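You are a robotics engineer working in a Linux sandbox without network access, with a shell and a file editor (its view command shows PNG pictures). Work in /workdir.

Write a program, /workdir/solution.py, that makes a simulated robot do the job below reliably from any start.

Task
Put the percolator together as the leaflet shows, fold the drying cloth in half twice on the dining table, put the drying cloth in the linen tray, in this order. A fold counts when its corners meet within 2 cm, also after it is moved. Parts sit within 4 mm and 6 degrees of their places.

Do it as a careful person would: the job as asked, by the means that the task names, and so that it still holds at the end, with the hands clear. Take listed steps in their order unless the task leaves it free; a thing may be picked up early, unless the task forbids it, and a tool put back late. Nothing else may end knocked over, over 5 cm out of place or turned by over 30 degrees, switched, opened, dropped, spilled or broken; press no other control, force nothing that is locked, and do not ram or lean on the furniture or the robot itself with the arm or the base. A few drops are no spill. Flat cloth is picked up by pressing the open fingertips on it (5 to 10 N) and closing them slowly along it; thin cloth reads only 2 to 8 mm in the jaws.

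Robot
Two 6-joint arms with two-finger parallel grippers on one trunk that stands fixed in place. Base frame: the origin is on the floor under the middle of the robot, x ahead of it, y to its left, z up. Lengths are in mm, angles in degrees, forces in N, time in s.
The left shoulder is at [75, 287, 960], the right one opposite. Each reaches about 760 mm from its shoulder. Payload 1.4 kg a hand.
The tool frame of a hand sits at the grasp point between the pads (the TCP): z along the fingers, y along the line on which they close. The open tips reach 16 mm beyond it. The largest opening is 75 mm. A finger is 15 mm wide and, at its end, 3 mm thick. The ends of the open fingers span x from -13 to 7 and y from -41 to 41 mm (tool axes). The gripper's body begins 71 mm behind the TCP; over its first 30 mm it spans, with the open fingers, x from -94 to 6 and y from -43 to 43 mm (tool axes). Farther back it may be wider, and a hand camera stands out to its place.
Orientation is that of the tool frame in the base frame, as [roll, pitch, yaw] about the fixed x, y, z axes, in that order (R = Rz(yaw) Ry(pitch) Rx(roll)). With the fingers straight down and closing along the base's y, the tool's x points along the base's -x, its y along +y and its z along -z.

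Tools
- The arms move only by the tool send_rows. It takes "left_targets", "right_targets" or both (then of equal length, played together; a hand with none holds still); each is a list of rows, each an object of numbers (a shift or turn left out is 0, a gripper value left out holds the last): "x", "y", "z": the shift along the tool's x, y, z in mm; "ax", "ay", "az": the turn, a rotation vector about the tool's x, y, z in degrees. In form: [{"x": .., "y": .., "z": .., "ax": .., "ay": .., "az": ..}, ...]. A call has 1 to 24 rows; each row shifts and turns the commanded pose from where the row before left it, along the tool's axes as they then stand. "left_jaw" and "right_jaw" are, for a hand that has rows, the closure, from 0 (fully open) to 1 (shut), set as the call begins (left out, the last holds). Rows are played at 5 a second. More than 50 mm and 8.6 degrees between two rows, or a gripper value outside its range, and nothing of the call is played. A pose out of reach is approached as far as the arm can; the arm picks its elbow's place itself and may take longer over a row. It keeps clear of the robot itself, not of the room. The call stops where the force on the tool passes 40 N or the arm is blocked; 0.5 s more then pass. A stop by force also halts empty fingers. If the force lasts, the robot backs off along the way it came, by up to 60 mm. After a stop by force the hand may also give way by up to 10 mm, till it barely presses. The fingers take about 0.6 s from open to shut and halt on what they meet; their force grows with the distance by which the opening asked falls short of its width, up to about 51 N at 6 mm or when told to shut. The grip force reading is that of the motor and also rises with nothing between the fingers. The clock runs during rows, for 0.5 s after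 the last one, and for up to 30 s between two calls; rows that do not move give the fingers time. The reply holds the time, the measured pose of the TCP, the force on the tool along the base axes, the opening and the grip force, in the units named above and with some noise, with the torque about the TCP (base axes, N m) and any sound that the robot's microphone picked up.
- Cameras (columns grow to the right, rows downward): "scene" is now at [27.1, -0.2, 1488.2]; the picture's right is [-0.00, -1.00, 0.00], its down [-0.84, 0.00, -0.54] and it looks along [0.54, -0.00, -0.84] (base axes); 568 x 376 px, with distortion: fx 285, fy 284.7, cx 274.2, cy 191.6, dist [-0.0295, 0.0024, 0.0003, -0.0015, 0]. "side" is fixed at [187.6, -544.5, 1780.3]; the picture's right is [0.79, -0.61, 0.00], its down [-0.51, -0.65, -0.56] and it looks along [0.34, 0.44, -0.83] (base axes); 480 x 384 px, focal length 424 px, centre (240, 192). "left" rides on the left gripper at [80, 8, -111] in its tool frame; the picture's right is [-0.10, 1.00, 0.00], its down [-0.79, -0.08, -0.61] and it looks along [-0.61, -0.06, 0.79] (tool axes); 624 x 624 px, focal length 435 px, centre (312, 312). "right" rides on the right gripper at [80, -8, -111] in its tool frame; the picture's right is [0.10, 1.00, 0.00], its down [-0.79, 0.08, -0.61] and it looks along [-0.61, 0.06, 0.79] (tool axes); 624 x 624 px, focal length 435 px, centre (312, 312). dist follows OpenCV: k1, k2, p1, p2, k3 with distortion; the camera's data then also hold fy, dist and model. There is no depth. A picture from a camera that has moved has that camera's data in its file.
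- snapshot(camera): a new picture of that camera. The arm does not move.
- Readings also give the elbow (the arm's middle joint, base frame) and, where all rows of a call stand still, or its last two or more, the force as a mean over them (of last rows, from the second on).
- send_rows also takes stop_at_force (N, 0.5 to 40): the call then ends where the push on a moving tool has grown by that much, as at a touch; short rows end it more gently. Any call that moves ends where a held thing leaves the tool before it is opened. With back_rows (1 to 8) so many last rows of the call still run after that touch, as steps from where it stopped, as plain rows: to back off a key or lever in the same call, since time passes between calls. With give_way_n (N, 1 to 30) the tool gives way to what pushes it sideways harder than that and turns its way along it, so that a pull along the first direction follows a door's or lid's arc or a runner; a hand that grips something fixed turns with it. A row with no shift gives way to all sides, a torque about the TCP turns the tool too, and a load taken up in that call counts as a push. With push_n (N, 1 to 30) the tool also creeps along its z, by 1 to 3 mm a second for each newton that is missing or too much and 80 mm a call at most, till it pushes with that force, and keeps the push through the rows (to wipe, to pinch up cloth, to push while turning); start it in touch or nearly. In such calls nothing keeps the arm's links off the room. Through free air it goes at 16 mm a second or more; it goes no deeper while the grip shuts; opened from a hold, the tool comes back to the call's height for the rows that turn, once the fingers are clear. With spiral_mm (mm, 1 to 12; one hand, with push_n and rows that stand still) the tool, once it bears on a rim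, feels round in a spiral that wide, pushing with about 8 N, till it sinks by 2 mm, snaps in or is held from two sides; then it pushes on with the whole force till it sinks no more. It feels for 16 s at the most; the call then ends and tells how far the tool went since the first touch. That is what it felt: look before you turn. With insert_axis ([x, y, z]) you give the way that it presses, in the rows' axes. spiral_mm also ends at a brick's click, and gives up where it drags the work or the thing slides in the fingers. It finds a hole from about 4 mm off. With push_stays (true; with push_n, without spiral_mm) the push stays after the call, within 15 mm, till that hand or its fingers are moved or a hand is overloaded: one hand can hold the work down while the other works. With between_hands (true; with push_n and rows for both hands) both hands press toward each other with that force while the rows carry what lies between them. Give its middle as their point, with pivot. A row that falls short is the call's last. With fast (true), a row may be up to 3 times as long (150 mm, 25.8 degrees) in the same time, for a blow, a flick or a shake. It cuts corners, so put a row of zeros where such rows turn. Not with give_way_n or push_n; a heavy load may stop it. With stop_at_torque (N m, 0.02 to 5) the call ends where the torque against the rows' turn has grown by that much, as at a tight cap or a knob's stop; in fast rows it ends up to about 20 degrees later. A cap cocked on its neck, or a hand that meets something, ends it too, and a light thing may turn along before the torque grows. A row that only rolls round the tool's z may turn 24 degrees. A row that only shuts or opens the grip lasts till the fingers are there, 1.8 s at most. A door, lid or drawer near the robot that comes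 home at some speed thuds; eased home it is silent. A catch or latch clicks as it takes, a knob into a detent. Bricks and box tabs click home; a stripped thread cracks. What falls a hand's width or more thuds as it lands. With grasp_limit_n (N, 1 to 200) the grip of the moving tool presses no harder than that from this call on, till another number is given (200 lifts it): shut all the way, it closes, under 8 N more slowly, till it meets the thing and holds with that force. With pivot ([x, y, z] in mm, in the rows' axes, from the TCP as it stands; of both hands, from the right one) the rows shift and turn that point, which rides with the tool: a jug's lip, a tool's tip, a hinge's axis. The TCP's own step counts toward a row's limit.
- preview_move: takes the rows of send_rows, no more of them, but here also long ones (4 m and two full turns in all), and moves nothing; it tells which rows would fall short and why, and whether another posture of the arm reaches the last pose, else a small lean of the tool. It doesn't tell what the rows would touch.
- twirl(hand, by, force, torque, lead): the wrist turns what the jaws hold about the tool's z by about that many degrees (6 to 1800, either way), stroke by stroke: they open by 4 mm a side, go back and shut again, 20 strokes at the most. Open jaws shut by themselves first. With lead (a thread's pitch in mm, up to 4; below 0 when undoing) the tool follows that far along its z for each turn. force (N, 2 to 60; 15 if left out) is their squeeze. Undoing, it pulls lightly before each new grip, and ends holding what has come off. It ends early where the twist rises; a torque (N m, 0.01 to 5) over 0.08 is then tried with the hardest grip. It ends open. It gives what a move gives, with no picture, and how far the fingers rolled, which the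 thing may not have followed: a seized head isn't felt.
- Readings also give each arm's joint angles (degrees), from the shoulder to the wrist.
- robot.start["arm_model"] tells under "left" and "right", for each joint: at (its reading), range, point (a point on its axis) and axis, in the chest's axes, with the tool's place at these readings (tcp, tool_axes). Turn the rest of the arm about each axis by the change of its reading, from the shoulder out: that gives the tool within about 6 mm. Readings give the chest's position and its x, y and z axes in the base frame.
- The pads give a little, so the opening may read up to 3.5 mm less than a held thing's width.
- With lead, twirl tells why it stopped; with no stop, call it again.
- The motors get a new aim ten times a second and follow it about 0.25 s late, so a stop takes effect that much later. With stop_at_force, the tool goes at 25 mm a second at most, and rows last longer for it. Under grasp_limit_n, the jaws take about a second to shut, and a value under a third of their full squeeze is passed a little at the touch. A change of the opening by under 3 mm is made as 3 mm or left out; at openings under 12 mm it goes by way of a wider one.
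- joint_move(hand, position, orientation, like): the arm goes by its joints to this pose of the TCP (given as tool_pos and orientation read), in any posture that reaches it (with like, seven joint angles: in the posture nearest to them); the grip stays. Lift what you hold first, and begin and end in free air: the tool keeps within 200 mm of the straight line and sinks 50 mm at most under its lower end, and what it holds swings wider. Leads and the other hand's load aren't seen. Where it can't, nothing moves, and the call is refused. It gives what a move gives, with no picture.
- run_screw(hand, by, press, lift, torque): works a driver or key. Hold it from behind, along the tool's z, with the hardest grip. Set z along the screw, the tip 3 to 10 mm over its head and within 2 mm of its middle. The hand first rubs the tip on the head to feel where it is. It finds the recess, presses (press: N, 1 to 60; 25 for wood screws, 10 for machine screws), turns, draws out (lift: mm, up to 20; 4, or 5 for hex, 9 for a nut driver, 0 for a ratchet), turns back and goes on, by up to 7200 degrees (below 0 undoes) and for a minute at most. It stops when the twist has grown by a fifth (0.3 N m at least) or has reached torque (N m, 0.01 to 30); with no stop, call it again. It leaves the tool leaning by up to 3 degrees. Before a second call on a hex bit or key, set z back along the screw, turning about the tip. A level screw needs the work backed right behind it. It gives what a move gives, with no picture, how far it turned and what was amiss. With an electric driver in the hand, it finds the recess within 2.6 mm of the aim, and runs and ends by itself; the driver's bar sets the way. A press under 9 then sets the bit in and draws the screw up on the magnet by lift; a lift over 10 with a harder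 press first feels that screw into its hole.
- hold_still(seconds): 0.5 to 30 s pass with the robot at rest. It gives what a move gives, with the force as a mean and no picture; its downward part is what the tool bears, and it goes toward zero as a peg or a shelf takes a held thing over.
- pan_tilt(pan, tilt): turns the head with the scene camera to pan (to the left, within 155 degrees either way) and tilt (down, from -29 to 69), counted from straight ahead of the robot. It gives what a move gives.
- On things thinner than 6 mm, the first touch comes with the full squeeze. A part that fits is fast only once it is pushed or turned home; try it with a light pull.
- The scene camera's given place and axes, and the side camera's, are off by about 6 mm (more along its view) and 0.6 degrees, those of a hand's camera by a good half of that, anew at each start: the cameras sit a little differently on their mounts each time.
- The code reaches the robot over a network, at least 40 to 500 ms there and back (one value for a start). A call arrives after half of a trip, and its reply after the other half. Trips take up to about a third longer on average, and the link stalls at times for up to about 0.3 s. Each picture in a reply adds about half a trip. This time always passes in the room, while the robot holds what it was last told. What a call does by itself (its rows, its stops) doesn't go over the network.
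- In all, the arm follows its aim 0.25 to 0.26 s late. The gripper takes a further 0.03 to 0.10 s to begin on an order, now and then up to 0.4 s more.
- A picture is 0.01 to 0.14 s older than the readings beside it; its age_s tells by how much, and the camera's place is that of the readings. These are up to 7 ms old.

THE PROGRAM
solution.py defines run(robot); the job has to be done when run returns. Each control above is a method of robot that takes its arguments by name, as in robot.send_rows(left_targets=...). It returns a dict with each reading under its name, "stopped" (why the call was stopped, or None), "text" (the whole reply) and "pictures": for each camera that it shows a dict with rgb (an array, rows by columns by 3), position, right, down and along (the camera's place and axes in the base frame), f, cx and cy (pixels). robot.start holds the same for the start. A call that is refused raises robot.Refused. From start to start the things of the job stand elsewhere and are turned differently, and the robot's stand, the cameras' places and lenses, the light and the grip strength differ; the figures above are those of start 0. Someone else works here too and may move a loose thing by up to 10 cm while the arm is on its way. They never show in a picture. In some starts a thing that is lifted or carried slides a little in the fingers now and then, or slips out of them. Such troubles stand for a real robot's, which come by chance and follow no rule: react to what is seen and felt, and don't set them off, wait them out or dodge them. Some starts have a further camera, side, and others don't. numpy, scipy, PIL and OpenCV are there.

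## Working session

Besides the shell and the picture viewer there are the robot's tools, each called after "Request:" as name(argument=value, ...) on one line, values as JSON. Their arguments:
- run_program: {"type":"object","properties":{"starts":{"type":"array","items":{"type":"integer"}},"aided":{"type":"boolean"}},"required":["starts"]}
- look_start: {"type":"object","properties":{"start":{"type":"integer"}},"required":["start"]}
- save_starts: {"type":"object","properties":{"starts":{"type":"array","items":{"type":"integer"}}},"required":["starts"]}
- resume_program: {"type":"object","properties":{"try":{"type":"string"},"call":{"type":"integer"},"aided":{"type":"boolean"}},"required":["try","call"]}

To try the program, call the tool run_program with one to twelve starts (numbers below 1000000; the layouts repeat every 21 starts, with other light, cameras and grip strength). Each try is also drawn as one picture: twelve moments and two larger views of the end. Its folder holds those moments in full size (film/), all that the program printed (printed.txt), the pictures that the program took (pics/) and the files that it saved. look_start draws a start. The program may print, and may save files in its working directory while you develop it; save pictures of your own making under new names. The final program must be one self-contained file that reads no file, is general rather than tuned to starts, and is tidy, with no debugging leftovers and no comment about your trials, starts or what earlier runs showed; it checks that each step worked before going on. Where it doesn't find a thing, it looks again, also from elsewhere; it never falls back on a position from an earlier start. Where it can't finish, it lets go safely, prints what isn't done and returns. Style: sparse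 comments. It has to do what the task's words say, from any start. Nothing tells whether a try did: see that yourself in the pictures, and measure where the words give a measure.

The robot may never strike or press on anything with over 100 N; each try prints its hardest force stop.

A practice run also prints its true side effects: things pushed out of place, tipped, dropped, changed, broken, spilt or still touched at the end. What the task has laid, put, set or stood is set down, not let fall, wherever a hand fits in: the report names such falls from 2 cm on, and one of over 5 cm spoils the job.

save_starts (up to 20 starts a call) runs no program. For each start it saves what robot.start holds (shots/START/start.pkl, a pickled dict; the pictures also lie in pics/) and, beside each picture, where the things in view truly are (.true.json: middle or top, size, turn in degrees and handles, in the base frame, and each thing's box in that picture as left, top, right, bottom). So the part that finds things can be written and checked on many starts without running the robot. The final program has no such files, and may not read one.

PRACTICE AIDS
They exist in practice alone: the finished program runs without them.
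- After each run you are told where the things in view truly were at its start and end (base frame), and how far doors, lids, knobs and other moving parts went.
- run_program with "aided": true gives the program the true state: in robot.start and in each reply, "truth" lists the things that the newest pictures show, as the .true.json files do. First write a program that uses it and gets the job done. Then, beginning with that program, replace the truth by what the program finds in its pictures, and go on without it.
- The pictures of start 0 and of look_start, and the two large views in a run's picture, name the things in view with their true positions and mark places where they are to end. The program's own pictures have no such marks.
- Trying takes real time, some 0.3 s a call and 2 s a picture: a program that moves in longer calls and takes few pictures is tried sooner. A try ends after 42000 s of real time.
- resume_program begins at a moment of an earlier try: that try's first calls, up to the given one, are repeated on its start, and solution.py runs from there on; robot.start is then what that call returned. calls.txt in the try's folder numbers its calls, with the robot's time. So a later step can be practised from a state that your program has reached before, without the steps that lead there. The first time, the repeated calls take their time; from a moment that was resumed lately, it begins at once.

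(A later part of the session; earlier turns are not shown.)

```bash
cd /workdir && cat dev/x_cl.py dev/x_aid.py dev/x21.py dev/x20.py
```

```text
def cl(robot,tag=''):
    T=truth(robot); c=T.get('drying cloth',{}); C=np.array(c.get('own_corners',np.zeros((4,3))),float); LOG('CLOTH',tag,C.astype(int).tolist(),c.get('lies_open'),c.get('top_z'))
    if 'side' in START[0]['pictures']: robot.snapshot(camera='side')
    return C
def both(j,goals,step=25,**kw):
    paths={a:between(a.aim,a.reading_for(g[0]-16*g[1][:,2],g[1]),step) for a,g in goals.items()}; n=max(map(len,paths.values()))
    return j.play({a:[(a.aim[0]+(paths[a][-1][0]-a.aim[0])*k/n,rot(rotvec(paths[a][-1][1]@a.aim[1].T)*k/n)@a.aim[1]) for k in range(1,n+1)] for a in goals},**kw)
def tip(a): p,R=a.pose(); return p+16*R[:,2]
def pinch(j,a,at,R,w=30,F=7,G=30):
    j.jaws(a,w); j.travel(a,at+30*UP-16*R[:,2],R)
    j.glide(a,at+8*UP-16*R[:,2],R,10); j.settle(a,at+8*UP-16*R[:,2],R)
    ax=list(map(float,-UP@a.pose()[1]))
    j.play({a:[]},10,push_n=F,insert_axis=ax,push_stays=True); j.view(a.side)
    pass
    j.jaws(a,0,rest=8,push_n=F,insert_axis=ax,grasp_limit_n=G); j.view(a.side)
    LOG('shut',a.side,'w',w,'F',F,tip(a)-at,'WIDTH',a.width,a.force); a.aim=a.p,a.R
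def park(j):
    j.travel(j.left,np.array([250,430,1000.]),facing(30,5)); j.travel(j.right,np.array([250,-400,1000.]),facing(0,10))
def prep(robot):
    START[0]=robot.start; j=Assembler(robot); T=aided(j,robot); L,Rr=j.left,j.right
    for a in(L,Rr): j.calibrate(a,(75,40))
    j.travel(Rr,np.array([300,-300,1000.]),facing(0,10)); j.look(Rr)
    j.travel(Rr,np.array([250,-400,1000.]),facing(0,10)); j.look(Rr)
    j.travel(L,np.array([330,-20,950.]),facing(-60,15)); j.look(L)
    j.travel(L,np.array([340,0,900.]),facing(-70,25)); j.look(L)
    park(j); return j,T
import pickle,types
def keep(j,robot,name):
    pickle.dump((START[0],j.belief.mean,j.belief.cov,j.belief.index,j.room.leaflet,j.room.wall,j.room.pot_yaw,{n:p.known for n,p in j.parts.items()}),open(name+'.pkl','wb'))
    r=robot.hold_still(seconds=0.5); LOG('KEEP',name,r['time']); print('KEEP',name,r['time'])
START=[None]
def again(robot,path):
    s,m,c,i,leaf,wall,py,kn=pickle.load(open(path,'rb')); START[0]=s
    j=Assembler(types.SimpleNamespace(start=s)); j.robot=robot; j.belief.mean,j.belief.cov,j.belief.index=m,c,i; j.room.leaflet,j.room.wall,j.room.pot_yaw=leaf,wall,py
    for n in kn: j.parts[n].known=kn[n]
    j.busy=[]; j.take(robot.hold_still(seconds=0.5))
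    for a in j.arms.values(): a.aim=a.p,a.R
    return j
def fold1(j,robot,C):
    L,Rr=j.left,j.right
    C=C[np.argsort(C[:,0])]; near=C[:2][np.argsort(C[:2,1])]; far=C[2:][np.argsort(C[2:,1])]
    mid=(near+far)/2; ey=unit(mid[1]-mid[0]); ex=np.cross(ey,UP); yaw=heading(ex)
    R={L:facing(yaw-90,0),Rr:facing(yaw+90,-10)}; at={L:mid[1]-65*ey,Rr:mid[0]+65*ey}
    for a in(L,Rr): pinch(j,a,at[a],R[a],50)
    at={a:np.r_[tip(a)[:2],751] for a in at}
    for dx,dz in((0,70),(0,150),(70,150),(50,115),(10,75),(-30,35),(-62,8)):
        both(j,{a:(at[a]+dx*ex+dz*UP,R[a]) for a in at})
    j.play({L:[],Rr:[]},5,left_jaw=.7,right_jaw=.7)
    j.play({a:between(a.aim,(a.aim[0]+60*UP,a.aim[1]),20) for a in at}); park(j); return cl(robot,'fold 1')
def unpinch(j,a,w):
    ax=list(map(float,-UP@a.pose()[1]))
    j.jaws(a,w,rest=6,push_n=4,insert_axis=ax); j.nudge(a,35*UP)
def sweep(j,a,edge,inward,R0,depth,gap,layers,F=7,G=50,pics=True):
    """edge-push: inner finger fixed"""
    def pose(w):
        h=1.2*layers; roll=min(np.arctan2(h,w+3),12*DEG); R=rot(np.cross(inward,UP)*roll)@R0
        return np.r_[edge[:2],750]+inward*(depth-w/2*np.cos(roll))+UP*(w/2+1.5)*np.sin(roll)-16*R[:,2],R
    w=depth+gap; j.jaws(a,w); p,R=pose(w); j.travel(a,p+35*UP,R); j.glide(a,p+10*UP,R,10); j.settle(a,p+10*UP,R)
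    ax=lambda: list(map(float,-UP@a.pose()[1]))
    j.play({a:[]},10,push_n=F,insert_axis=ax(),push_stays=True); j.view(a.side); LOG('  pressed',a.pose()[0]-p,a.force)
    ws=list(np.linspace(w,14,int((w-14)/7)+2)[1:])+[0]
    for k,w in enumerate(ws):
        p,R=pose(max(w,2*layers)); now=a.pose(); a.aim=a.p,a.R; d=p-now[0]; d[2]=0
        j.play({a:between(a.aim,(a.p+d,R@now[1].T@a.R),4)},1 if w else 5,push_n=F,insert_axis=ax(),push_stays=True,grasp_limit_n=G,**{a.side+'_jaw':float(1-w/75)})
        LOG('  step',w,a.width,a.pose()[0]-p,a.force,j.reply['time'])
        if pics and (k%2==1 or w==0): j.view(a.side)
    a.aim=a.p,a.R
import json
def nextpar():
    q=json.load(open('/workdir/dev/queue.json')); json.dump(q[1:] or q,open('/workdir/dev/queue.json','w')); LOG('PAR',str(q[0])); return q[0]
def spread(C): return round(max(norm(a-b) for a in C for b in C))
def fold1(j,robot,C,w=50,inset=65,pull=3,roll=30):
    L,Rr=j.left,j.right
    C=C[np.argsort(C[:,0])]; near=C[:2][np.argsort(C[:2,1])]; far=C[2:][np.argsort(C[2:,1])]
    mid=(near+far)/2; ey=unit(mid[1]-mid[0]); ex=np.cross(ey,UP); yaw=heading(ex)
    R={L:facing(yaw-90,0),Rr:facing(yaw+90,-10)}; at={L:mid[1]-inset*ey,Rr:mid[0]+inset*ey}
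    for a in(L,Rr): pinch(j,a,at[a],R[a],w)
    at={a:np.r_[tip(a)[:2],751]+pull*ey*-a.mirror for a in at}; x0=490-mid[:,0].mean()
    for dx,dz,r in((0,70,0),(0,140,roll/2),(x0,140,roll),(x0-70,105,roll),(x0-170,8,roll)):
        both(j,{a:(at[a]+dx*ex+dz*UP,rot(-ey*r*DEG)@R[a]) for a in at}); cl(robot,(dx,dz)); LOG(tip(L),tip(Rr),L.force,Rr.force)
    j.play({L:[],Rr:[]},5,left_jaw=.75,right_jaw=.75)
    j.play({a:between(a.aim,(a.aim[0]+50*UP-30*ex,a.aim[1]),20) for a in at}); park(j); return cl(robot,'fold 1')
def lay2(j,robot,R,ex,ey,tag='fold 2'):
    L=j.left; m=np.r_[tip(L)[:2],751]; y0=-60-m[1]
    for dy,dz,roll in((0,100,0),(0,200,20),(y0,200,35),(y0+110,150,35),(y0+190,70,35),(y0+260,10,35)):
        Rk=rot(-ex*roll*DEG)@R; both(j,{L:(m+dy*ey+dz*UP,Rk)})
        if dz in(200,150) and roll==35: C=cl(robot,('HANG',dz,L.width,*tip(L).round()))
    j.jaws(L,22,rest=5); j.nudge(L,40*UP+30*ey); park(j); C=cl(robot,tag); LOG('RESULT',spread(C),(C-C.mean(0))[:,:2].round().astype(int).tolist()); return C
def rub(j,robot,a,at,R,moves,F=7,w=0):
    j.jaws(a,w); j.travel(a,at+30*UP-16*R[:,2],R); j.glide(a,at+10*UP-16*R[:,2],R,10)
    ax=lambda: list(map(float,-UP@a.pose()[1]))
    j.play({a:[]},10,push_n=F,insert_axis=ax(),push_stays=True); C0=cl(robot,('pressed',*tip(a).round(1)))
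    for d in moves:
        t=tip(a); j.nudge(a,d,step=5,push_n=F,insert_axis=ax(),push_stays=True); C=np.array(truth(robot)['drying cloth']['own_corners'])
        LOG('RUB',F,(tip(a)-t).round(),(C-C0)[:,:2].astype(int).tolist(),a.force); C0=C; j.view(a.side)
    j.nudge(a,40*UP)
def lean_for(a,t,R0,toward,most=50):
    """least lean (wrist away from `toward`) that reaches tip t"""
    for r in range(0,most+1,5):
        R=rot(np.cross(toward,UP)*r*DEG)@R0
        if a.solve(t-16*R[:,2],R)[1]<.5: return r
    return most
def result(j,robot,tag='end'):
    park(j); C=cl(robot,tag); LOG('RESULT',spread(C),(C-C.mean(0))[:,:2].round().astype(int).tolist(),C[:,2].astype(int).tolist()); return C
def corners(robot): return np.array(truth(robot)['drying cloth']['own_corners'],float)
def rel(robot,tag,o,ex,ey):
    C=corners(robot); D=C-o; LOG('STEP',tag,'x',(D@ex).round().astype(int),'y',(D@ey).round().astype(int),'z',C[:,2].astype(int)-750); return C
def pics(j,*c):
    for n in c: j.robot.snapshot(camera=n)
def fold1o(j,robot,C,w=62,inset=50,pull=3,roll=15,edge=345,extra=0):
    L,Rr=j.left,j.right
    C=C[np.argsort(C[:,0])]; near=C[:2][np.argsort(C[:2,1])]; far=C[2:][np.argsort(C[2:,1])]
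    mid=(near+far)/2; ey=unit(mid[1]-mid[0]); ex=np.cross(ey,UP); yaw=heading(ex)
    R={L:facing(yaw-90,0),Rr:facing(yaw+90,0)}; at={L:mid[1]-inset*ey,Rr:mid[0]+inset*ey}
    for a in(L,Rr): pinch(j,a,at[a],R[a],w)
    at={a:np.r_[tip(a)[:2],751]+pull*ey*-a.mirror for a in at}; x0=edge-47-mid[:,0].mean()
    for dx,dz,r in((0,70,0),(0,140,0),(x0,140,roll),(x0+70,105,roll),(x0+170+extra,8,roll)):
        both(j,{a:(at[a]+dx*ex+dz*UP,rot(ey*r*DEG)@R[a]) for a in at}); rel(robot,(dx,dz),tip(L),ex,ey)
    j.play({L:[],Rr:[]},5,left_jaw=.75,right_jaw=.75)
    j.play({a:between(a.aim,(a.aim[0]+50*UP+10*ex,a.aim[1]),20) for a in at}); park(j); return cl(robot,'fold 1')
def to(j,a,t,R,step=20,**k): return j.glide(a,t-16*R[:,2],R,step,**k)
def fine(j,a,t,R): j.settle(a,t-16*R[:,2],R)
def shift(j,a,d,step=8,**k): return j.play({a:between(a.aim,(a.aim[0]+d,a.aim[1]),step)},**k)
def J(a,w): return {a.side+'_jaw':float(np.clip(1-w/75,0,1))}
def hump(j,a,at,R,w0=74,w1=34,depth=10):
    j.jaws(a,w0); j.travel(a,at+35*UP-16*R[:,2],R); to(j,a,at+8*UP,R,10); fine(j,a,at+8*UP,R)
    shift(j,a,-(8+depth)*UP,5,rest=2); LOG('STEP pressed',(tip(a)-at).round(1),a.force)
    for w in np.linspace(w0,w1,4)[1:]: j.jaws(a,w,rest=3)
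    LOG('STEP humped',(tip(a)-at).round(1),a.force,a.width); t=tip(a)
    shift(j,a,(depth+3)*UP,5); shift(j,a,45*UP,15,**J(a,w1+10)); return t
def edgehold(j,a,edge,inward,R,depth=25,gap=14,press=8,G=40,steps=3):
    w=depth+gap; at=np.r_[edge[:2],750]+inward*(depth-w/2); j.jaws(a,w)
    j.travel(a,at+45*UP-16*R[:,2],R); to(j,a,at+24*UP,R,10); fine(j,a,at+24*UP,R); pics(j,a.side)
    shift(j,a,-(24+press)*UP,6,rest=2); LOG('STEP edge',(tip(a)-at).round(1),a.force)
    for k in range(1,steps+1):
        shift(j,a,inward*w/2/steps,4,rest=2 if k<steps else 6,grasp_limit_n=G,**J(a,w*(1-k/steps)))
    LOG('STEP edge shut',(tip(a)-at).round(1),a.force,a.width); pics(j,a.side)
def pair(j,holds,R,c0,c,turn,extra={},step=25,**kw):
    Z=rot(UP*turn*DEG); return both(j,{a:(c+Z@(holds[a]-c0),Z@extra.get(a,EYE)@R[a]) for a in holds},step,**kw)
def summary(C,turn=0):
    D=(C-C.mean(0))@rot(UP*turn*DEG); return spread(C),D[:,:2].round().astype(int).tolist(),(C[:,2]-750).astype(int).tolist()
def edgehold(j,a,edge,inward,R0,depth=25,gap=12,h=3.5,press=10,G=40,steps=3,cap=15,slide=1.):
    w0=depth+gap; e=np.r_[edge[:2],750]
    def pose(w):
        roll=min(np.arctan2(h,w+3),cap*DEG); R=rot(np.cross(inward,UP)*roll)@R0
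        return e+inward*(depth-w0/2+slide*(w0-w)/2)+UP*(w/2+1.5)*np.sin(roll)-16*R[:,2],R
    j.jaws(a,w0); p,R=pose(w0); j.travel(a,p+45*UP,R); j.glide(a,p+20*UP,R,10); j.settle(a,p+20*UP,R)
    shift(j,a,-(20+press)*UP,6,rest=2); LOG('STEP edge',h,(a.pose()[0]-p).round(1),a.force); pics(j,a.side)
    for k in range(1,steps+1):
        w=w0*(1-k/steps); p1,R1=pose(max(w,3))
        j.play({a:between(a.aim,(a.aim[0]+p1-p,R1@R.T@a.aim[1]),3)},2 if k<steps else 6,grasp_limit_n=G,**J(a,w)); p,R=p1,R1
        if k==2: pics(j,a.side)
    LOG('STEP edge shut',(a.pose()[0]-p).round(1),a.force,'WIDTH',a.width)
def frame(robot):
    C=corners(robot); r,l=C[:2].mean(0),C[2:].mean(0); ey=unit((l-r)*[1,1,0]); ex=np.cross(ey,UP); M=(r+l)/2; M[2]=750
    return M,ex,ey,heading(ex)
def pinch2(j,a,at,R,w=45,depth=14,G=40):
    j.jaws(a,w); j.travel(a,at+40*UP-16*R[:,2],R); to(j,a,at+18*UP,R,10); fine(j,a,at+18*UP,R)
    shift(j,a,-(18+depth)*UP,6,rest=2); LOG('STEP pressed',(tip(a)-at).round(1),a.force)
    for x in(2*w/3,w/3): j.jaws(a,x,rest=2)
    j.jaws(a,0,rest=6,grasp_limit_n=G); LOG('STEP pinched',(tip(a)-at).round(1),a.force,'WIDTH',a.width)
def best_pitch(a,t,yaw,ps=(0,8,16,24,32,40)):
    for p in ps:
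        R=facing(yaw,p)
        if a.solve(t-16*R[:,2],R)[1]<.3 and a.solve(t+6*UP+8*unit((t-a.base)*[1,1,0])-16*R[:,2],R)[1]<.3: return p
    return ps[-1]
def fold1t(j,robot,C,turn=-20,w=62,inset=45,pull=3,edge=360,roll=0):
    L,Rr=j.left,j.right
    C=C[np.argsort(C[:,0])]; near=C[:2][np.argsort(C[:2,1])]; far=C[2:][np.argsort(C[2:,1])]
    mid=(near+far)/2; ey=unit(mid[1]-mid[0]); ex=np.cross(ey,UP); yaw=heading(ex)
    R={L:facing(yaw-90,0),Rr:facing(yaw+90,0)}; at={L:mid[1]-inset*ey,Rr:mid[0]+inset*ey}
    for a in(L,Rr): pinch2(j,a,at[a],R[a],w,depth=16)
    at={a:np.r_[tip(a)[:2],750]+pull*ey*-a.mirror for a in at}; c0=(at[L]+at[Rr])/2
    d=level(turn); E=np.array([edge,c0[1],750]); t=turn-yaw
    for c,k in((c0+70*UP,0),(c0+140*UP,0),(E-47*d+140*UP,t),(E+23*d+105*UP,t),(E+123*d+9*UP,t)):
        Z=rot(UP*k*DEG); goals={}
        for a in at:
            p=c+Z@(at[a]-c0); y=yaw+k+90*a.mirror; goals[a]=(p,facing(y,best_pitch(a,p,y)))
        both(j,goals); rel(robot,(*(c-c0).round(),),tip(L),Z@ex,Z@ey)
    j.play({L:[],Rr:[]},5,left_jaw=.75,right_jaw=.75)
    j.play({a:between(a.aim,(a.aim[0]+50*UP,a.aim[1]),20) for a in at}); park(j); return cl(robot,'fold 1')
def neck(j,a,at,yaw,T=35,w=74,depth=14,G=40,strokes=(),look=True,go=True):
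    R=facing(yaw,T,180); d=level(yaw); t=at+5.5*np.cos(T*DEG)*d+5.5*np.sin(T*DEG)*UP
    if go: j.jaws(a,w); j.travel(a,t+40*UP-16*R[:,2],R)
    for k,w1 in enumerate(list(strokes)+[0]):
        to(j,a,t+14*UP,R,10); fine(j,a,t+14*UP,R); shift(j,a,-(14+depth)*UP,6,rest=2); LOG('STEP pressed',((tip(a)-t)@rot(UP*yaw*DEG)).round(1),a.force)
        if look: pics(j,a.side)
        for x in np.linspace(w,max(w1,12),4)[1:]:
            j.jaws(a,x,rest=2)
        if look: pics(j,a.side)
        if w1: shift(j,a,(depth+8)*UP,6); j.jaws(a,w)
    j.jaws(a,0,rest=6,grasp_limit_n=G); LOG('STEP necked',((tip(a)-t)@rot(UP*yaw*DEG)).round(1),a.force,'WIDTH',a.width)
    if look: pics(j,a.side)
    return R
def teal_points(j,cam,z=752):
    v=j.view(cam); r,g,b=np.moveaxis(cv2.GaussianBlur(v.rgb,(0,0),1).astype(float),-1,0)
    m=cv2.morphologyEx(np.uint8(((g-r)/(g+r+20)>.17)&(g>.75*b)),cv2.MORPH_OPEN,np.ones((3,3)))
    return v.cast(np.argwhere(m)[:,::-1].astype(float),z)
def edge_at(j,cam,M,ex,ey,ys,far=False,z=752):
    D=teal_points(j,cam,z)-M; x,y=D@ex,D@ey
    return [np.percentile(x[(abs(y-k)<4)&(abs(x-(125 if far else 20))<60)],99.7 if far else .3) for k in ys]
def layout(j,at,R,c0,path,robot,ex,ey,leans={},step=25,pic=()):
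    for n,(c,t,k) in enumerate(path):
        pair(j,at,R,c0,c,t,{a:rot(-ex*k[a]*DEG) for a in k},step); Z=rot(UP*t*DEG); a,b=at
        rel(robot,(*(c-c0).round(),a.width,b.width,*((tip(a)-tip(b))@Z@np.array([ex,ey,UP]).T).round()),tip(b),Z@ex,Z@ey)
        if n in pic: pics(j,'side')
    return Z@ex,Z@ey
def crel(robot,tag,turn=0):
    t=truth(robot)['drying cloth']; C=np.array(t['own_corners'],float); LOG('STEP',tag,*summary(C,turn),C.mean(0).round(),t.get('lies_open'),t.get('top_z')); return C
def reach(j,a,t,yaw,step=30,lean=0):
    R=facing(yaw,0); out=unit((t-a.base)*[1,1,0])
    for p in range(0,61,5):
        Q=rot(np.cross(out,UP)*p*DEG)@R
        if a.solve(t+8*out-16*Q[:,2],Q)[1]<.3: break
    return to(j,a,t,Q,step)
def poses(j,a,ps,step=25,**kw):
    path=[a.aim]
    for t,R in ps: path+=between(path[-1],a.reading_for(t-16*R[:,2],R),step)
    return j.play({a:path[1:]},**kw)
def flip(j,robot,a,A,B,yaw,T,ex,ey,slack=.9,hi=65,M=None,pic=True):
    mid=(A+B)/2; r=norm(B-A)/2
    def pose(th):
        s=np.sin(th*DEG); return mid+(A-mid)*np.cos(th*DEG)+UP*r*slack*s,facing(yaw,T+(hi-T)*s,th-90)
    for ths in((15,30,45),(60,75,90),(105,120,135),(150,160)):
        poses(j,a,[pose(t) for t in ths]); rel(robot,('flip',ths[-1],a.width),M,ex,ey)
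        if pic: pics(j,'side')
def fold1h(j,robot,C,turn=0,w=62,inset=45,pull=3,edge=360,dy=0):
    L,Rr=j.left,j.right
    C=C[np.argsort(C[:,0])]; near=C[:2][np.argsort(C[:2,1])]; far=C[2:][np.argsort(C[2:,1])]
    mid=(near+far)/2; ey=unit(mid[1]-mid[0]); ex=np.cross(ey,UP); yaw=heading(ex)
    R={L:facing(yaw-90,0),Rr:facing(yaw+90,0)}; at={L:mid[1]-inset*ey,Rr:mid[0]+inset*ey}
    for a in(L,Rr): pinch2(j,a,at[a],R[a],w,depth=16)
    at={a:np.r_[tip(a)[:2],750]+pull*ey*-a.mirror for a in at}; c0=(at[L]+at[Rr])/2
    d=level(turn); E=np.array([edge,c0[1]+dy,750]); t=turn-yaw
    for c,k in((c0+70*UP,0),(c0+140*UP,0),(E-47*d+140*UP,t),(E+23*d+105*UP,t),(E+123*d+9*UP,t)):
        Z=rot(UP*k*DEG); goals={}
        for a in at:
            p=c+Z@(at[a]-c0); y=yaw+k+90*a.mirror; goals[a]=(p,facing(y,best_pitch(a,p,y)))
        both(j,goals)
    j.jaws(Rr,19,rest=5); shift(j,Rr,50*UP,20); j.travel(Rr,np.array([250,-400,1000.]),facing(0,10))
def lean(a,t,yaw,extra=8):
    R=facing(yaw,0); out=unit((t-a.base)*[1,1,0]); Q=rot(np.multiply.outer(np.arange(0,61,3.),np.cross(out,UP))*DEG)@R
    miss=a.solve(t+extra*out-16*Q[...,2],Q)[1]; return t,Q[np.argmin(np.maximum(miss,.3))]
def rail(t,yaw,pitch,spin,w):
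    return t+w/2*(np.cos(pitch*DEG)*level(yaw)+np.sin(pitch*DEG)*UP),facing(yaw,pitch,spin)
def goto(j,a,t,R): j.travel(a,t-16*R[:,2],R)
def railclose(j,a,t,yaw,pitch,spin,w,n=4,rise=0,G=40):
    for k in range(1,n+1):
        x=w*(1-k/n); poses(j,a,[rail(t+rise*UP*k/n,yaw,pitch,spin,max(x,3))],rest=1 if k<n else 6,grasp_limit_n=G,**J(a,x))
def fold1n(j,robot,C,w=62,inset=45,pull=3,crease=345,dy=30):
    L,Rr=j.left,j.right
    C=C[np.argsort(C[:,0])]; near=C[:2][np.argsort(C[:2,1])]; far=C[2:][np.argsort(C[2:,1])]
    mid=(near+far)/2; ey=unit(mid[1]-mid[0]); ex=np.cross(ey,UP); yaw=heading(ex)
    at={L:mid[1]-inset*ey,Rr:mid[0]+inset*ey}
    for a in(L,Rr): pinch2(j,a,at[a],facing(yaw+90,0),w,depth=16)
    at={a:np.r_[tip(a)[:2],750]+pull*ey*-a.mirror for a in at}; c0=(at[L]+at[Rr])/2
    d=EYE[0]; E=np.array([crease,c0[1]+dy,750])
    for c,k in((c0+70*UP,0),(c0+140*UP,0),(E+170*d+140*UP,-yaw),(E+100*d+105*UP,-yaw),(E+9*UP,-yaw)):
        Z=rot(UP*k*DEG); both(j,{a:lean(a,c+Z@(at[a]-c0),yaw+k+90) for a in at})
    j.jaws(Rr,19,rest=5); shift(j,Rr,50*UP,20); j.travel(Rr,np.array([250,-400,1000.]),facing(0,10))

NAMES={'coffee pot':'pot','pump stem':'stem','copper spring':'spring','coffee filter cup':'cup','spreader plate':'plate','coffee pot lid':'lid','amber knob':'knob'}
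def truth(robot,cams=('scene',)):
    T={}
    for c in cams: T.update({NAMES.get(t['name'],t['name']):t for t in robot.snapshot(camera=c)['truth']})
    return T
def aided(j,robot):
    T={NAMES.get(t['name'],t['name']):t for t in robot.start['truth']}
    for n,p in j.parts.items():
        if n in T: p.put(np.r_[T[n]['centre'][:2],750],1.5)
    j.room.pot_yaw=T['pot']['yaw']; t=T['dining table']['top']; j.room.wall=t[0]+300
    j.room.leaflet=(np.array([t[0]+95,t[1],750]),0,500)
    return T
def run(robot):
    j=again(robot,'/workdir/runs/013_start2/flat.pkl'); L=j.left; fold1n(j,robot,corners(robot)); M,ex,ey,yaw=frame(robot); rel(robot,('held',*M.round(),*tip(j.left).round()),M,ex,ey); keep(j,robot,'held'); pics(j,'side')
    t=np.r_[tip(L)[:2],750]
    for x,y,z,w in [[10,0,100,80],[40,0,175,20],[70,-20,180,-50],[85,-40,175,-100]]:
        poses(j,L,[lean(L,t+[x,y,z],w)]); rel(robot,(x,y,z,w,L.width),np.r_[tip(L)[:2],750],EYE[0],EYE[1]); pics(j,'side')
    keep(j,robot,'turned')
def run(robot):
    j=again(robot,'/workdir/runs/041_start2/square.pkl'); L,Rr=j.left,j.right; P=nextpar()
    crel(robot,'start',-9); V=lambda x,y,z=0: np.array([x,y,750.+z]); T=V(417,411); tx=level(-9); ty=level(81); p=P['p']; w=P['w']
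    E=V(432,186,1); j.jaws(L,w); goto(j,L,*rail(E+20*ty+50*UP,-99,p,-90,w)); poses(j,L,[rail(E+20*ty+8*UP,-99,p,-90,w)],10); fine(j,L,*rail(E+20*ty+8*UP,-99,p,-90,w))
    poses(j,L,[rail(E+20*ty,-99,p,-90,w)],4); pics(j,'left'); E=E-P['d']*ty
    poses(j,L,[rail(E,-99,p,-90,w)],6); crel(robot,('in',*(tip(L)-rail(E,-99,p,-90,w)[0]).round(),*L.force),-9); pics(j,'left')
    railclose(j,L,E,-99,p,-90,w,rise=P['rise']); crel(robot,('held',L.width),-9); pics(j,'left'); t=tip(L)
    poses(j,L,[(t+80*UP-15*ty,facing(-99,45,-90)),(t+230*UP-90*ty,facing(-99,30,-90))]); crel(robot,'hang',-9); pics(j,'side')
    A=T+8*UP+95*tx; poses(j,L,[(A+230*UP,facing(-9,45,-90))]); crel(robot,'hang',81); pics(j,'side')
    for s,h in((10,180),(75,115),(200,12)): poses(j,L,[(A-s*tx+h*UP,facing(-9,35,-90))]); crel(robot,(s,h),81)
    j.jaws(L,20,rest=5); shift(j,L,30*UP-25*tx,15); shift(j,L,70*UP,15); poses(j,L,[lean(L,T+170*UP-100*tx,-9)]); pics(j,'left'); crel(robot,'RESULT',81)
```

```bash
cd /workdir && cat dev/src/b_vision.py dev/src/c_room.py
```

```text
class Shape:
    """A body of revolution: its section (radius, height), the corners that show as rims, the sides as outlines."""

    GRAIN = 4

    def __init__(self, section, rims, sides):
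        self.section, self.rims, self.sides = np.array(section, float), rims, sides
        self.radius, self.height = self.section.max(0)
        solid = np.zeros((int(self.height + 20) * self.GRAIN, int(self.radius + 10) * self.GRAIN), np.uint8)
        cv2.fillPoly(solid, [np.int32((self.section + [0, 10]) * self.GRAIN * 16)], 1, shift=4)
        self.field = np.float32(distance_transform_edt(1 - solid) - distance_transform_edt(solid)) / self.GRAIN

    def distance(self, points):
        r, z = np.hypot(points[..., 0], points[..., 1]), points[..., 2] + 10
        column = np.minimum(r * self.GRAIN + 0.5, self.field.shape[1] - 1).astype(int)
        row = np.clip(z * self.GRAIN + 0.5, 0, len(self.field) - 1).astype(int)
        return self.field[row, column] + np.maximum(np.hypot(r - column / self.GRAIN, z - row / self.GRAIN) - 0.2, 0)

    def edges(self, eye, step):
        """Points and tangents of the edges for a camera at eye."""
        reach, toward = np.hypot(eye[0], eye[1]) + 1e-6, np.arctan2(eye[1], eye[0])
        slopes, found = np.diff(self.section, axis=0), []
        for k in self.rims:
            r, z = self.section[abs(k)]
            angles = np.linspace(0, 2 * np.pi, max(12, int(2 * np.pi * r / step)), endpoint=False)
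            if k < 0:
                lit = [dz * (reach * np.cos(angles - toward) - r) - dr * (eye[2] - z) for dr, dz in slopes[-k - 1:-k + 1]]
                angles = angles[lit[0] * lit[1] < 0]
            found += [(r, z, a, 0, 0, 1) for a in angles]
        for k in self.sides:
            (r, z), (dr, dz) = self.section[k], slopes[k]
            graze, count = (r + dr / dz * (eye[2] - z)) / reach, max(1, int(np.hypot(dr, dz) / step))
            if abs(graze) < 1:
                found += [(r + t * dr, z + t * dz, toward + side * np.arccos(graze), dr, dz, 0)
                          for t in (np.arange(count) + 0.5) / count for side in (-1, 1)]
        r, z, a, dr, dz, da = np.array(found).T
        c, s = np.cos(a), np.sin(a)
        return np.c_[r * c, r * s, z], unit(np.c_[dr * c - da * s, dr * s + da * c, dz])

    def hides(self, points, eye):
        rays, middle, size = unit(eye - points), UP * self.height / 2, np.hypot(self.radius, self.height / 2)
        along = ((middle - points) * rays).sum(1)
        near = (norm(points + along[:, None] * rays - middle) < size) & (along > -size) & (along < norm(eye - points))
        steps = np.maximum(along[near, None] + np.arange(-size, size, 1.2), 0.9)
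        near[near] = (self.distance(points[near, None] + steps[..., None] * rays[near, None]) < -0.3).any(1)
        return near


SHAPES = {
    "pot": Shape([(0, 0), (46.9, 0), (46.9, 114.8), (43.8, 114.8), (43.8, 4), (0, 4)], [1, 2, 3], [1]),
    "stem": Shape([(0, 0), (41.4, 0), (41.4, 3.2), (4.8, 11.5), (4.8, 46.5), (10.9, 46.5), (10.9, 50.4), (4.8, 50.4),
                   (4.8, 126.5), (3.5, 131), (0, 131)], [1, 2, 5, 6, 9], [2, 3, 5, 7, 8]),
    "spring": Shape([(6.2, 0), (8.6, 0), (8.6, 20), (6.2, 20), (6.2, 0)], [1, 2, 3], [1]),
    "cup": Shape([(5.3, 0), (29, 0), (29, 39.9), (25.95, 39.9), (25.95, 3), (8.7, 3), (8.7, 38), (5.3, 38), (5.3, 0)],
                 [1, 2, 3, 6, 7], [1]),
    "plate": Shape([(5.3, 0), (29.5, 0), (29.5, 2.7), (11, 2.7), (11, 14), (5.3, 14), (5.3, 0)], [1, 2, 3, 4, 5], [3]),
    "lid": Shape([(39, 0), (42.2, 0), (42.2, 7), (47.9, 7), (47.9, 9.2), (14.5, 32.4), (14.5, 45.8), (9.8, 45.8),
                  (9.8, 33), (0, 33), (0, 30), (12, 30), (39, 11)], [1, 3, 4, 5, 6, 7], [1, 4, 5]),
    "knob": Shape([(0, 0), (9.2, 0), (9.2, 8.15), (14.1, 8.15), (14.85, 16.9), (12.6, 23.6), (7.2, 30), (0, 30)],
                  [1, 3, -4, -5, -6], [1, 3, 4, 5]),
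}


class Part:
    """One part of the percolator, lying in the room or riding in a hand."""

    def __init__(self, name, belief):
        self.name, self.belief, self.shape = name, belief, SHAPES[name]
        self.holder, self.frame, self.pivot, self.known = None, EYE, 0.0, False
        belief.reset(name, 0, np.ones(5))

    def put(self, place, spread, rise=0.1, tilt=0.03):
        self.holder, self.frame, self.pivot, self.known = None, EYE, 0.0, True
        self.belief.reset(self.name, np.r_[place, 0, 0], [spread, spread, rise, tilt * DEG, tilt * DEG])

    def attach(self, arm):
        (p, R), (tool_p, tool_R) = self.pose(), arm.pose()
        R = R @ rot(UP * heading(-tool_R[:, 1] @ R) * DEG + UP * np.pi / 2)
        self.holder, self.frame, self.pivot = arm, tool_R.T @ R, (tool_p - p) @ R[:, 2]
        place = (p - tool_p) @ R + UP * self.pivot
        self.belief.reset(self.name, [place[0], 0, place[2], 0, 0], [2, 0.7, 1.5, 1.5 * DEG, 3 * DEG])

    def anchor(self):
        p, R = self.holder.pose() if self.holder else (np.zeros(3), EYE)
        return p + R @ self.frame @ self.belief[self.name][:3], R @ self.frame

    def pose(self):
        p, R = self.anchor()
        R = R @ rot(np.r_[self.belief[self.name][3:], 0])
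        return p - self.pivot * R[:, 2], R

    def at(self, height=0.0):
        p, R = self.pose()
        return p + height * R[:, 2]

    def twist(self):
        own = self.belief.place(self.name, twists(*self.anchor())[:, :5])
        return own + self.holder.twist() if self.holder else own

    def edges(self, eye, step):
        return self.shape.edges(eye, step)

    def hides(self, points, eye):
        p, R = self.pose()
        return self.shape.hides((points - p) @ R, (eye - p) @ R)


class Fingers:
    """The fingers as a camera sees them; y counts outward from a finger's inner face."""

    LINES = [
        (1, [(5.37, 2.32, 16), (5.2, 5.01, 1.75), (5.49, 7.26, -12.1), (5.59, 15.14, -31.31), (5.63, 24.36, -53.47)]),
        (1, [(4.52, -0.07, 15.33), (-4.97, -0.1, 15.29)]),
        (1, [(-6.53, -0.09, 14.44), (-13.73, -0.08, 6.82), (-19.43, -0.02, 0.46), (-28.02, 0.44, -9.86),
             (-39.26, 1.16, -22.54), (-49.12, 0.83, -39.35)]),
        (-1, [(5.45, 2.66, 16), (5.35, 5.24, 2.3), (5.51, 7.76, -12.33), (5.57, 14.37, -28.24), (5.57, 22.08, -46.59)]),
        (-1, [(4.47, 0.28, 15.17), (-5.03, 0.26, 15.15)]),
        (-1, [(-6.02, 0.2, 14.03), (-13.03, 0.23, 6.59), (-18.71, 0.31, 0.54), (-26.8, 0.77, -9.66)]),
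    ]
    DEPTHS = [-70, -57, -45, -31, -22, -12, 0, 14, 16]
    THICKNESS = [26, 26, 21, 15, 11.5, 7.5, 5.3, 2.9, 2.6]
    FAR_SIDE = [-94, -94, -62, -45, -39, -30, -19.5, -6.5, -5]

    def __init__(self, arm):
        self.arm, self.name = arm, "fingers"
        self.pose, self.twist = arm.pose, arm.twist

    def edges(self, eye, step):
        points, tangents = [], []
        for side, line in self.LINES:
            line = (np.array(line) + [0, self.arm.width / 2, 0]) * [1, side * self.arm.mirror, 1]
            for a, b in zip(line, line[1:]):
                count = int(norm(b - a) / 1.5)
                points += [a + (b - a) * (k + 0.5) / count for k in range(count)]
                tangents += [b - a] * count
        return np.array(points), unit(np.array(tangents))

    def hides(self, points, eye):
        p, R = self.pose()
        points, eye = (points - p) @ R, (eye - p) @ R
        z = np.arange(17.0, -63, -1.5)
        share = (z - eye[2]) / np.maximum(points[:, 2:] - eye[2], 1e-3)
        x, y = (eye[k] + share * (points[:, k:k + 1] - eye[k]) for k in (0, 1))
        y = np.abs(y) - self.arm.width / 2
        inside = ((y > -0.4) & (y < np.interp(z, self.DEPTHS, self.THICKNESS) + 1.5) & (x < 6.5)
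                  & (x > np.interp(z, self.DEPTHS, self.FAR_SIDE) - 1.5) & (share < 1))
        return inside.any(1) | (x[:, -1] < 9)


class View:
    """One picture, with its camera's pose as it is believed to be."""

    def __init__(self, picture, name, belief, arm=None):
        self.name, self.belief, self.arm = name, belief, arm
        self.f, self.centre = picture["f"], np.array([picture["cx"], picture["cy"]]) - 0.5
        self.given, self.rgb = picture_pose(picture), np.asarray(picture["rgb"], np.uint8)
        if "dist" in picture:
            lens = np.array([[self.f, 0, self.centre[0]], [0, picture.get("fy", self.f), self.centre[1]], [0, 0, 1]])
            ideal = np.array([[self.f, 0, self.centre[0]], [0, self.f, self.centre[1]], [0, 0, 1]])
            maps = cv2.initUndistortRectifyMap(lens, np.array(picture["dist"], float), EYE, ideal,
                                               self.rgb.shape[1::-1], cv2.CV_32FC1)
            self.rgb = cv2.remap(self.rgb, *maps, cv2.INTER_CUBIC, borderMode=cv2.BORDER_REPLICATE)
        self.size = np.array(self.rgb.shape[1::-1])
        self.image = cv2.GaussianBlur(np.sqrt(self.rgb.astype(np.float32) + 8) * 16, (0, 0), 0.7)
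        self.maps = {}
        if arm:
            arm.R = self.given[1] @ arm.mount[1].T
            arm.p = self.given[0] - arm.R @ arm.mount[0]
            belief.reset(arm.side + " play", 0, arm.PLAY)
        elif name not in belief.index:
            belief.reset(name, 0, [5, 5, 8] + [0.6 * DEG] * 3)

    def pose(self):
        if self.arm:
            (p, R), error = self.arm.pose(), self.belief[self.name + " mount"]
            return p + R @ (self.arm.mount[0] + error[:3]), R @ rot(error[3:]) @ self.arm.mount[1]
        (p, R), error = self.given, self.belief[self.name]
        return p + R @ error[:3], R @ rot(error[3:])

    def twist(self):
        if self.arm:
            own = twists(self.pose()[0], self.arm.pose()[1])
            return self.arm.twist() + self.belief.place(self.name + " mount", own)
        return self.belief.place(self.name, twists(*self.pose()))

    def project(self, points):
        p, R = self.pose()
        seen = (points - p) @ R
        return seen[..., :2] / np.maximum(seen[..., 2:], 1) * self.f + self.centre

    def cast(self, pixels, height=TABLE):
        """Where the rays through these pixels meet a level plane."""
        p, R = self.pose()
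        rays = (np.asarray(pixels) - self.centre) / self.f @ R[:, :2].T + R[:, 2]
        return p + rays * (height - p[2]) / np.minimum(rays[..., 2:], -1e-3)

    def shows(self, pixels, margin=5):
        return ((pixels > margin) & (pixels < self.size - 1 - margin)).all(-1)

    def motion(self, points):
        """How the pixels of these points move per unit of twist: n x 2 x 6."""
        p, R = self.pose()
        seen = (points - p) @ R
        depth = np.maximum(seen[:, 2], 1)[:, None, None]
        shift = (R.T[:2] - seen[:, :2, None] / depth * R[:, 2]) * self.f / depth
        return np.concatenate([shift, np.cross(points[:, None], shift)], -1)

    def directions(self, blur):
        """Edge strength by doubled angle, as two channels."""
        if blur not in self.maps:
            smooth = cv2.GaussianBlur(self.image, (0, 0), min(0.6 * blur, 1.3))
            gx, gy = cv2.Sobel(smooth, -1, 1, 0) / 8, cv2.Sobel(smooth, -1, 0, 1) / 8
            xx, xy, yy = (gx * gx).mean(2), (gx * gy).mean(2), (gy * gy).mean(2)
            field = np.dstack([xx - yy, 2 * xy]) / (xx + yy + 9)[..., None]
            self.maps[blur] = cv2.GaussianBlur(field, (0, 0), 0.6 * blur) if blur > 1.5 else field
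        return self.maps[blur]

    def nearest_edges(self, pixels, normals, reach):
        """Offsets along the normals to the best edge within reach, and the edges' strength from 0 to 1."""
        steps = np.arange(-reach - 1.5, reach + 1.6, 0.5)
        line = pixels[:, None] + steps[:, None] * normals[:, None]
        sideways = normals[:, None, ::-1] * [-1.2, 1.2]
        profile = sum(sample(self.image, line + k * sideways, cv2.INTER_CUBIC) for k in (-1, 0, 1)) / 3
        slope = np.sqrt(np.square(profile[:, 2:] - profile[:, :-2]).mean(2))
        middle = slope[:, 1:-1]
        merit = ((middle > slope[:, :-2]) & (middle >= slope[:, 2:])) * middle / (middle + 8)
        best, rows = (merit * np.exp(-0.5 * (steps[2:-2] / (0.6 * reach)) ** 2)).argmax(1), np.arange(len(pixels))
        a, b, c = (slope[rows, best + k] for k in range(3))
        offsets = steps[best + 2] + np.clip(0.25 * (a - c) / np.minimum(a - 2 * b + c, -1e-6), -0.5, 0.5)
        return offsets, (merit[rows, best] > 0) * np.clip((b - 2) / 8, 0, 1)


def sample(image, pixels, how=cv2.INTER_LINEAR):
    return cv2.remap(image, pixels.astype(np.float32), None, how, borderMode=cv2.BORDER_REPLICATE)


class Outline:
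    """The edges of one body that a view should show."""

    def __init__(self, view, body, covers):
        self.view, self.body = view, body
        (p, R), eye = body.pose(), view.pose()[0]
        points, tangents = body.edges((eye - p) @ R, max(norm(eye - p) - 40, 60) * 3.2 / view.f)
        world = points @ R.T + p
        seen = view.shows(view.project(world)) & ((world - eye) @ view.pose()[1][:, 2] > 25)
        for cover in covers:
            seen[seen] = ~cover.hides(world[seen], eye)
        self.points, self.tangents = points[seen], tangents[seen]

    def projected(self):
        p, R = self.body.pose()
        world = self.points @ R.T + p
        pixels = self.view.project(world)
        along = unit(self.view.project(world + 0.1 * self.tangents @ R.T) - pixels)
        return pixels, along[:, ::-1] * [-1, 1], self.view.motion(world), self.body.twist() - self.view.twist()

    def lock(self, belief):
        """Search all poses that the belief allows, from coarse to fine, and move its mean to the best."""
        pixels, normals, motion, twist = self.projected()
        pick = slice(None, None, 1 + len(pixels) // 130)
        pixels, normals, motion = pixels[pick], normals[pick], motion[pick].reshape(-1, 6)
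        values, vectors = np.linalg.eigh(belief.cov)
        root = vectors * np.sqrt(np.maximum(values, 0))
        u, s, vt = np.linalg.svd(motion @ twist @ root, full_matrices=False)
        modes, spread = (u * s)[:, :6].T.reshape(6, -1, 2), s[:6] / np.sqrt(len(pixels))
        doubled = np.c_[normals[:, 0] ** 2 - normals[:, 1] ** 2, 2 * normals.prod(1)]
        blurs = [b for b in (24, 12, 6, 3, 1.5) if np.prod(1 + 2 * np.floor(3.5 * spread / b + 0.3)) < 15000] or [24]
        best, spans = np.zeros((1, 6)), np.floor(3.5 * spread / blurs[-1] + 0.3)
        for blur in [b for b in (24, 12, 6, 3, 1.5) if b <= blurs[-1]]:
            grid = itertools.product(*(np.arange(-n, n + 1) * blur / (s + 1e-9) for n, s in zip(spans, spread)))
            tries = (best[:, None] + np.array(list(grid))).reshape(-1, 6)[:32000]
            field = sample(self.view.directions(blur), pixels + np.tensordot(tries, modes, 1))
            merit = np.einsum("tnk,nk->t", field, doubled) / len(pixels) * np.exp(-0.015 * np.square(tries).sum(1))
            best, spans = tries[np.argsort(-merit)[:20]], 1.0 * (spread > blur / 6)
        belief.mean = belief.mean + root @ vt[:6].T @ best[0]

    def measure(self, reach):
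        """Rows and misses for the filter, and the share of the edges that lie where they should."""
        pixels, normals, motion, twist = self.projected()
        offsets, strength = self.view.nearest_edges(pixels, normals, reach)
        weights = strength / np.sqrt(1 + (offsets / (0.25 * reach)) ** 2)
        weights *= np.sqrt(min(1, 30 / (np.square(weights).sum() + 1e-9))) / 0.35
        rows = np.einsum("nk,nkt->nt", normals, motion) * weights[:, None] @ twist
        return rows, offsets * weights, np.mean(np.minimum(1, 3 * strength) * (np.abs(offsets) < 0.9))


def refine(belief, prior, outlines, reaches):
    for reach in reaches:
        rows, misses, shares = zip(*(outline.measure(reach) for outline in outlines))
        belief.update(prior, np.vstack(rows), np.hstack(misses))
    return shares


def track(view, bodies, covers):
    """Fit these bodies to the picture and learn from it. Gives each body's match: None where it is out of sight."""
    belief, matches, found = view.belief, {}, []
    first = belief.save()
    for body in bodies:
        prior, outline = belief.save(), Outline(view, body, covers)
        matches[body.name] = None
        if len(outline.points) >= 16:
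            outline.lock(belief)
            outline = Outline(view, body, covers)
        if len(outline.points) >= 16:
            matches[body.name] = refine(belief, prior, [outline], (4, 3, 2, 2))[0]
        if (matches[body.name] or 0) > MATCH:
            found.append(outline)
        else:
            belief.restore(prior)
    if len(found) > 1:
        refine(belief, first, found, (2, 2))
    return matches


MATCH = 0.5


def box_distance(points, middle, half, yaw=0.0):
    beyond = np.abs((points - middle) @ rot(UP * yaw * DEG)) - half
    return norm(np.maximum(beyond, 0)) + np.minimum(beyond.max(-1), 0)


def polyline(corners, step):
    corners = np.array(corners, float)
    return np.vstack([np.linspace(a, b, int(norm(b - a) / step) + 2) for a, b in zip(corners, corners[1:])])


SPOUT = polyline([(-52, 0, 39), (-68, 0, 62), (-72, 0, 94), (-86, 0, 108)], 9)
HANDLE = polyline([(51, 0, 100), (74, 0, 100), (82, 0, 90), (80, 0, 47), (72, 0, 36), (52, 0, 29)], 9)


def hand_balls(arm, width):
    """Balls (x, y, z, radius) that outline a hand in its tool frame."""
    balls = []
    for z, side in itertools.product((16, 9, 1, -8, -18, -30, -44, -57, -69), (-1, 1)):
        thick, far = (np.interp(z, Fingers.DEPTHS, v) for v in (Fingers.THICKNESS, Fingers.FAR_SIDE))
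        balls += [(x, side * (width / 2 + y), z, 0) for x, y in
                  ((5.4, 0), (5.4, thick), (far, 0), (far, thick), (far / 3, thick), (far / 1.5, thick))]
    balls += [(x, y, -76, 10) for x in (-86, -65, -44, -23, -2) for y in (-36, -12, 12, 36)]
    balls += [(x, y, -102, 16) for x in (-80, -44, -8) for y in (-30, 30)]
    balls += [(-44, 0, -125, 36), (-44, 0, -165, 36), (5, 0, -130, 13), (30, 0, -130, 13), (55, 0, -130, 13)]
    return np.array(balls + [(89, -9 * arm.mirror, -123, 21)])


class Room:
    """What stands about, for keeping the arms clear of it."""

    def __init__(self, belief):
        self.parts = {name: Part(name, belief) for name in SHAPES}
        self.arms = {}
        self.pot_yaw, self.leaflet, self.tray, self.wall = 0.0, None, None, 2000.0

    def standing(self):
        return [part for part in self.parts.values() if part.known and not part.holder]

    def distance(self, points, skip=()):
        """From these points to the nearest thing other than the table."""
        gaps = [box_distance(points, [0, 0, 600], [162, 470, 268]), self.wall - points[..., 0]]
        for part in self.standing():
            if part not in skip:
                p, R = part.pose()
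                gaps.append(part.shape.distance((points - p) @ R))
        if self.parts["pot"].known:
            x, y, z = np.moveaxis((points - self.parts["pot"].at()) @ rot(UP * self.pot_yaw * DEG), -1, 0)
            handle = np.hypot(np.maximum(np.abs(x - 66) - 16, 0), np.maximum(np.abs(z - 65) - 36, 0))
            spout = np.hypot(np.maximum(np.abs(x + 69) - 17, 0), np.maximum(np.abs(z - 73) - 35, 0))
            gaps += [np.hypot(handle, y) - 7, np.hypot(spout, y) - 9]
        if self.leaflet:
            foot, yaw, width = self.leaflet
            x, y, z = np.moveaxis((points - foot) @ rot(UP * yaw * DEG), -1, 0)
            board = np.maximum(np.maximum(0.52 * z - 0.85 * x, -x), z - 262)
            gaps.append(np.hypot(np.maximum(board, 0), np.maximum(np.abs(y) - width / 2, 0)) - 5)
        if self.tray and "tray" not in skip:
            middle, yaw, size = self.tray
            gaps.append(box_distance(points, middle, np.r_[size / 2, 30], yaw))
        return np.min(gaps, 0)

    def balls(self, arm, q, width=None, load=True):
        """Centres and radii of the balls that outline an arm and its load, for a batch of joint angles."""
        p, R, axes, joints = arm.true_chain(q)
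        balls = hand_balls(arm, arm.width if width is None else width)
        if load and arm.load:
            (tool_p, tool_R), (load_p, load_R) = arm.pose(), arm.load.pose()
            skin = np.array([r * level(yaw) + z * UP for r, z in arm.load.shape.section if z == 0 or r > 20
                             for yaw in range(0, 360, 45)])
            balls = np.vstack([balls, np.c_[(skin @ load_R.T + load_p - tool_p) @ tool_R, np.zeros(len(skin))]])
        links = np.concatenate([joints[..., 3:5, :], joints[..., 4:5, :] - 25 * axes[..., 4:5, :] * arm.mirror,
                                (joints[..., 2:3, :] + 2 * joints[..., 3:4, :]) / 3], -2)
        centres = np.concatenate([balls[:, :3] @ R.swapaxes(-1, -2) + p[..., None, :], links], -2)
        return centres, np.r_[balls[:, 3], 45, 38, 38, 42]

    def clearance(self, arm, q, width=None, skip=(), load=True, table=0.0):
        """Least gap between an arm and all else; the fingers' gap to the table counts as greater by `table`."""
        centres, radii = self.balls(arm, q, width, load)
        gaps = np.minimum(self.distance(centres, skip), centres[..., 2] - TABLE + table * (radii == 0)) - radii
        gaps = np.minimum(gaps, norm((centres - arm.base)[..., :2]) - radii - 32 + np.maximum(centres[..., 2] - 1050, 0))
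        other = self.arms["left" if arm.side == "right" else "right"]
        theirs, their_radii = self.balls(other, other.q)
        big, their_big = radii > 15, their_radii > 15
        apart = norm(centres[..., big, None, :] - theirs[their_big]) - radii[big, None] - their_radii[their_big]
        return np.minimum(gaps.min(-1), apart.min((-1, -2)) - 45)

    def route(self, arm, goal, margin=20.0):
        """Joint angles from here to the goal, by way of raised poses where the direct way is not clear."""
        ends, stops = np.array([arm.q, goal]), []
        for q in ends:
            p, R = arm.true_chain(q)[:2]
            inward = unit((arm.base - p) * [1, 1, 0])
            shifts = [up * UP + back * inward for up in (30, 70, 120, 180, 250) for back in (0, 50, 120)]
            stops.append([q] + list(arm.solve(p + np.array(shifts), R, lever=25)[0]))
        allowed = np.minimum(self.clearance(arm, ends) - 0.5, margin)
        tips, known = arm.true_chain(ends)[0], {}

        def leg(a, b):
            if (a, b) not in known:
                first, last = stops[a[0]][a[1]], stops[b[0]][b[1]]
                qs = np.linspace(first, last, int(np.abs(last - first).max() / 0.03) + 2)
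                away = norm(arm.true_chain(qs)[0][:, None] - tips)
                wanted = np.minimum((allowed + 0.25 * np.maximum(away - 25, 0)).min(1), margin)
                known[a, b] = (self.clearance(arm, qs) - wanted).min(), qs
            return known[a, b]

        places = [arm.true_chain(np.array(qs))[0] for qs in stops]
        ways = sorted(itertools.product(range(len(stops[0])), repeat=2), key=lambda w: norm(
            np.diff([tips[0], places[0][w[0]], places[1][w[1]], tips[1]], axis=0)).sum())
        best = -np.inf, None
        for i, j in ways:
            legs, worst = [((0, 0), (0, i)), ((1, j), (1, 0)), ((0, i), (1, j))], np.inf
            for a, b in legs:
                worst = min(worst, leg(a, b)[0]) if worst > best[0] else worst
            if worst > best[0]:
                best = worst, np.vstack([leg(*legs[k])[1] for k in (0, 2, 1)])
            if worst >= 0:
                break
        LOG("route", i, j, round(best[0], 1), allowed)  #D
        if best[0] < -0.8 * margin:
            raise Trouble(f"no clear way for the {arm.side} arm")
        return best[1]
```

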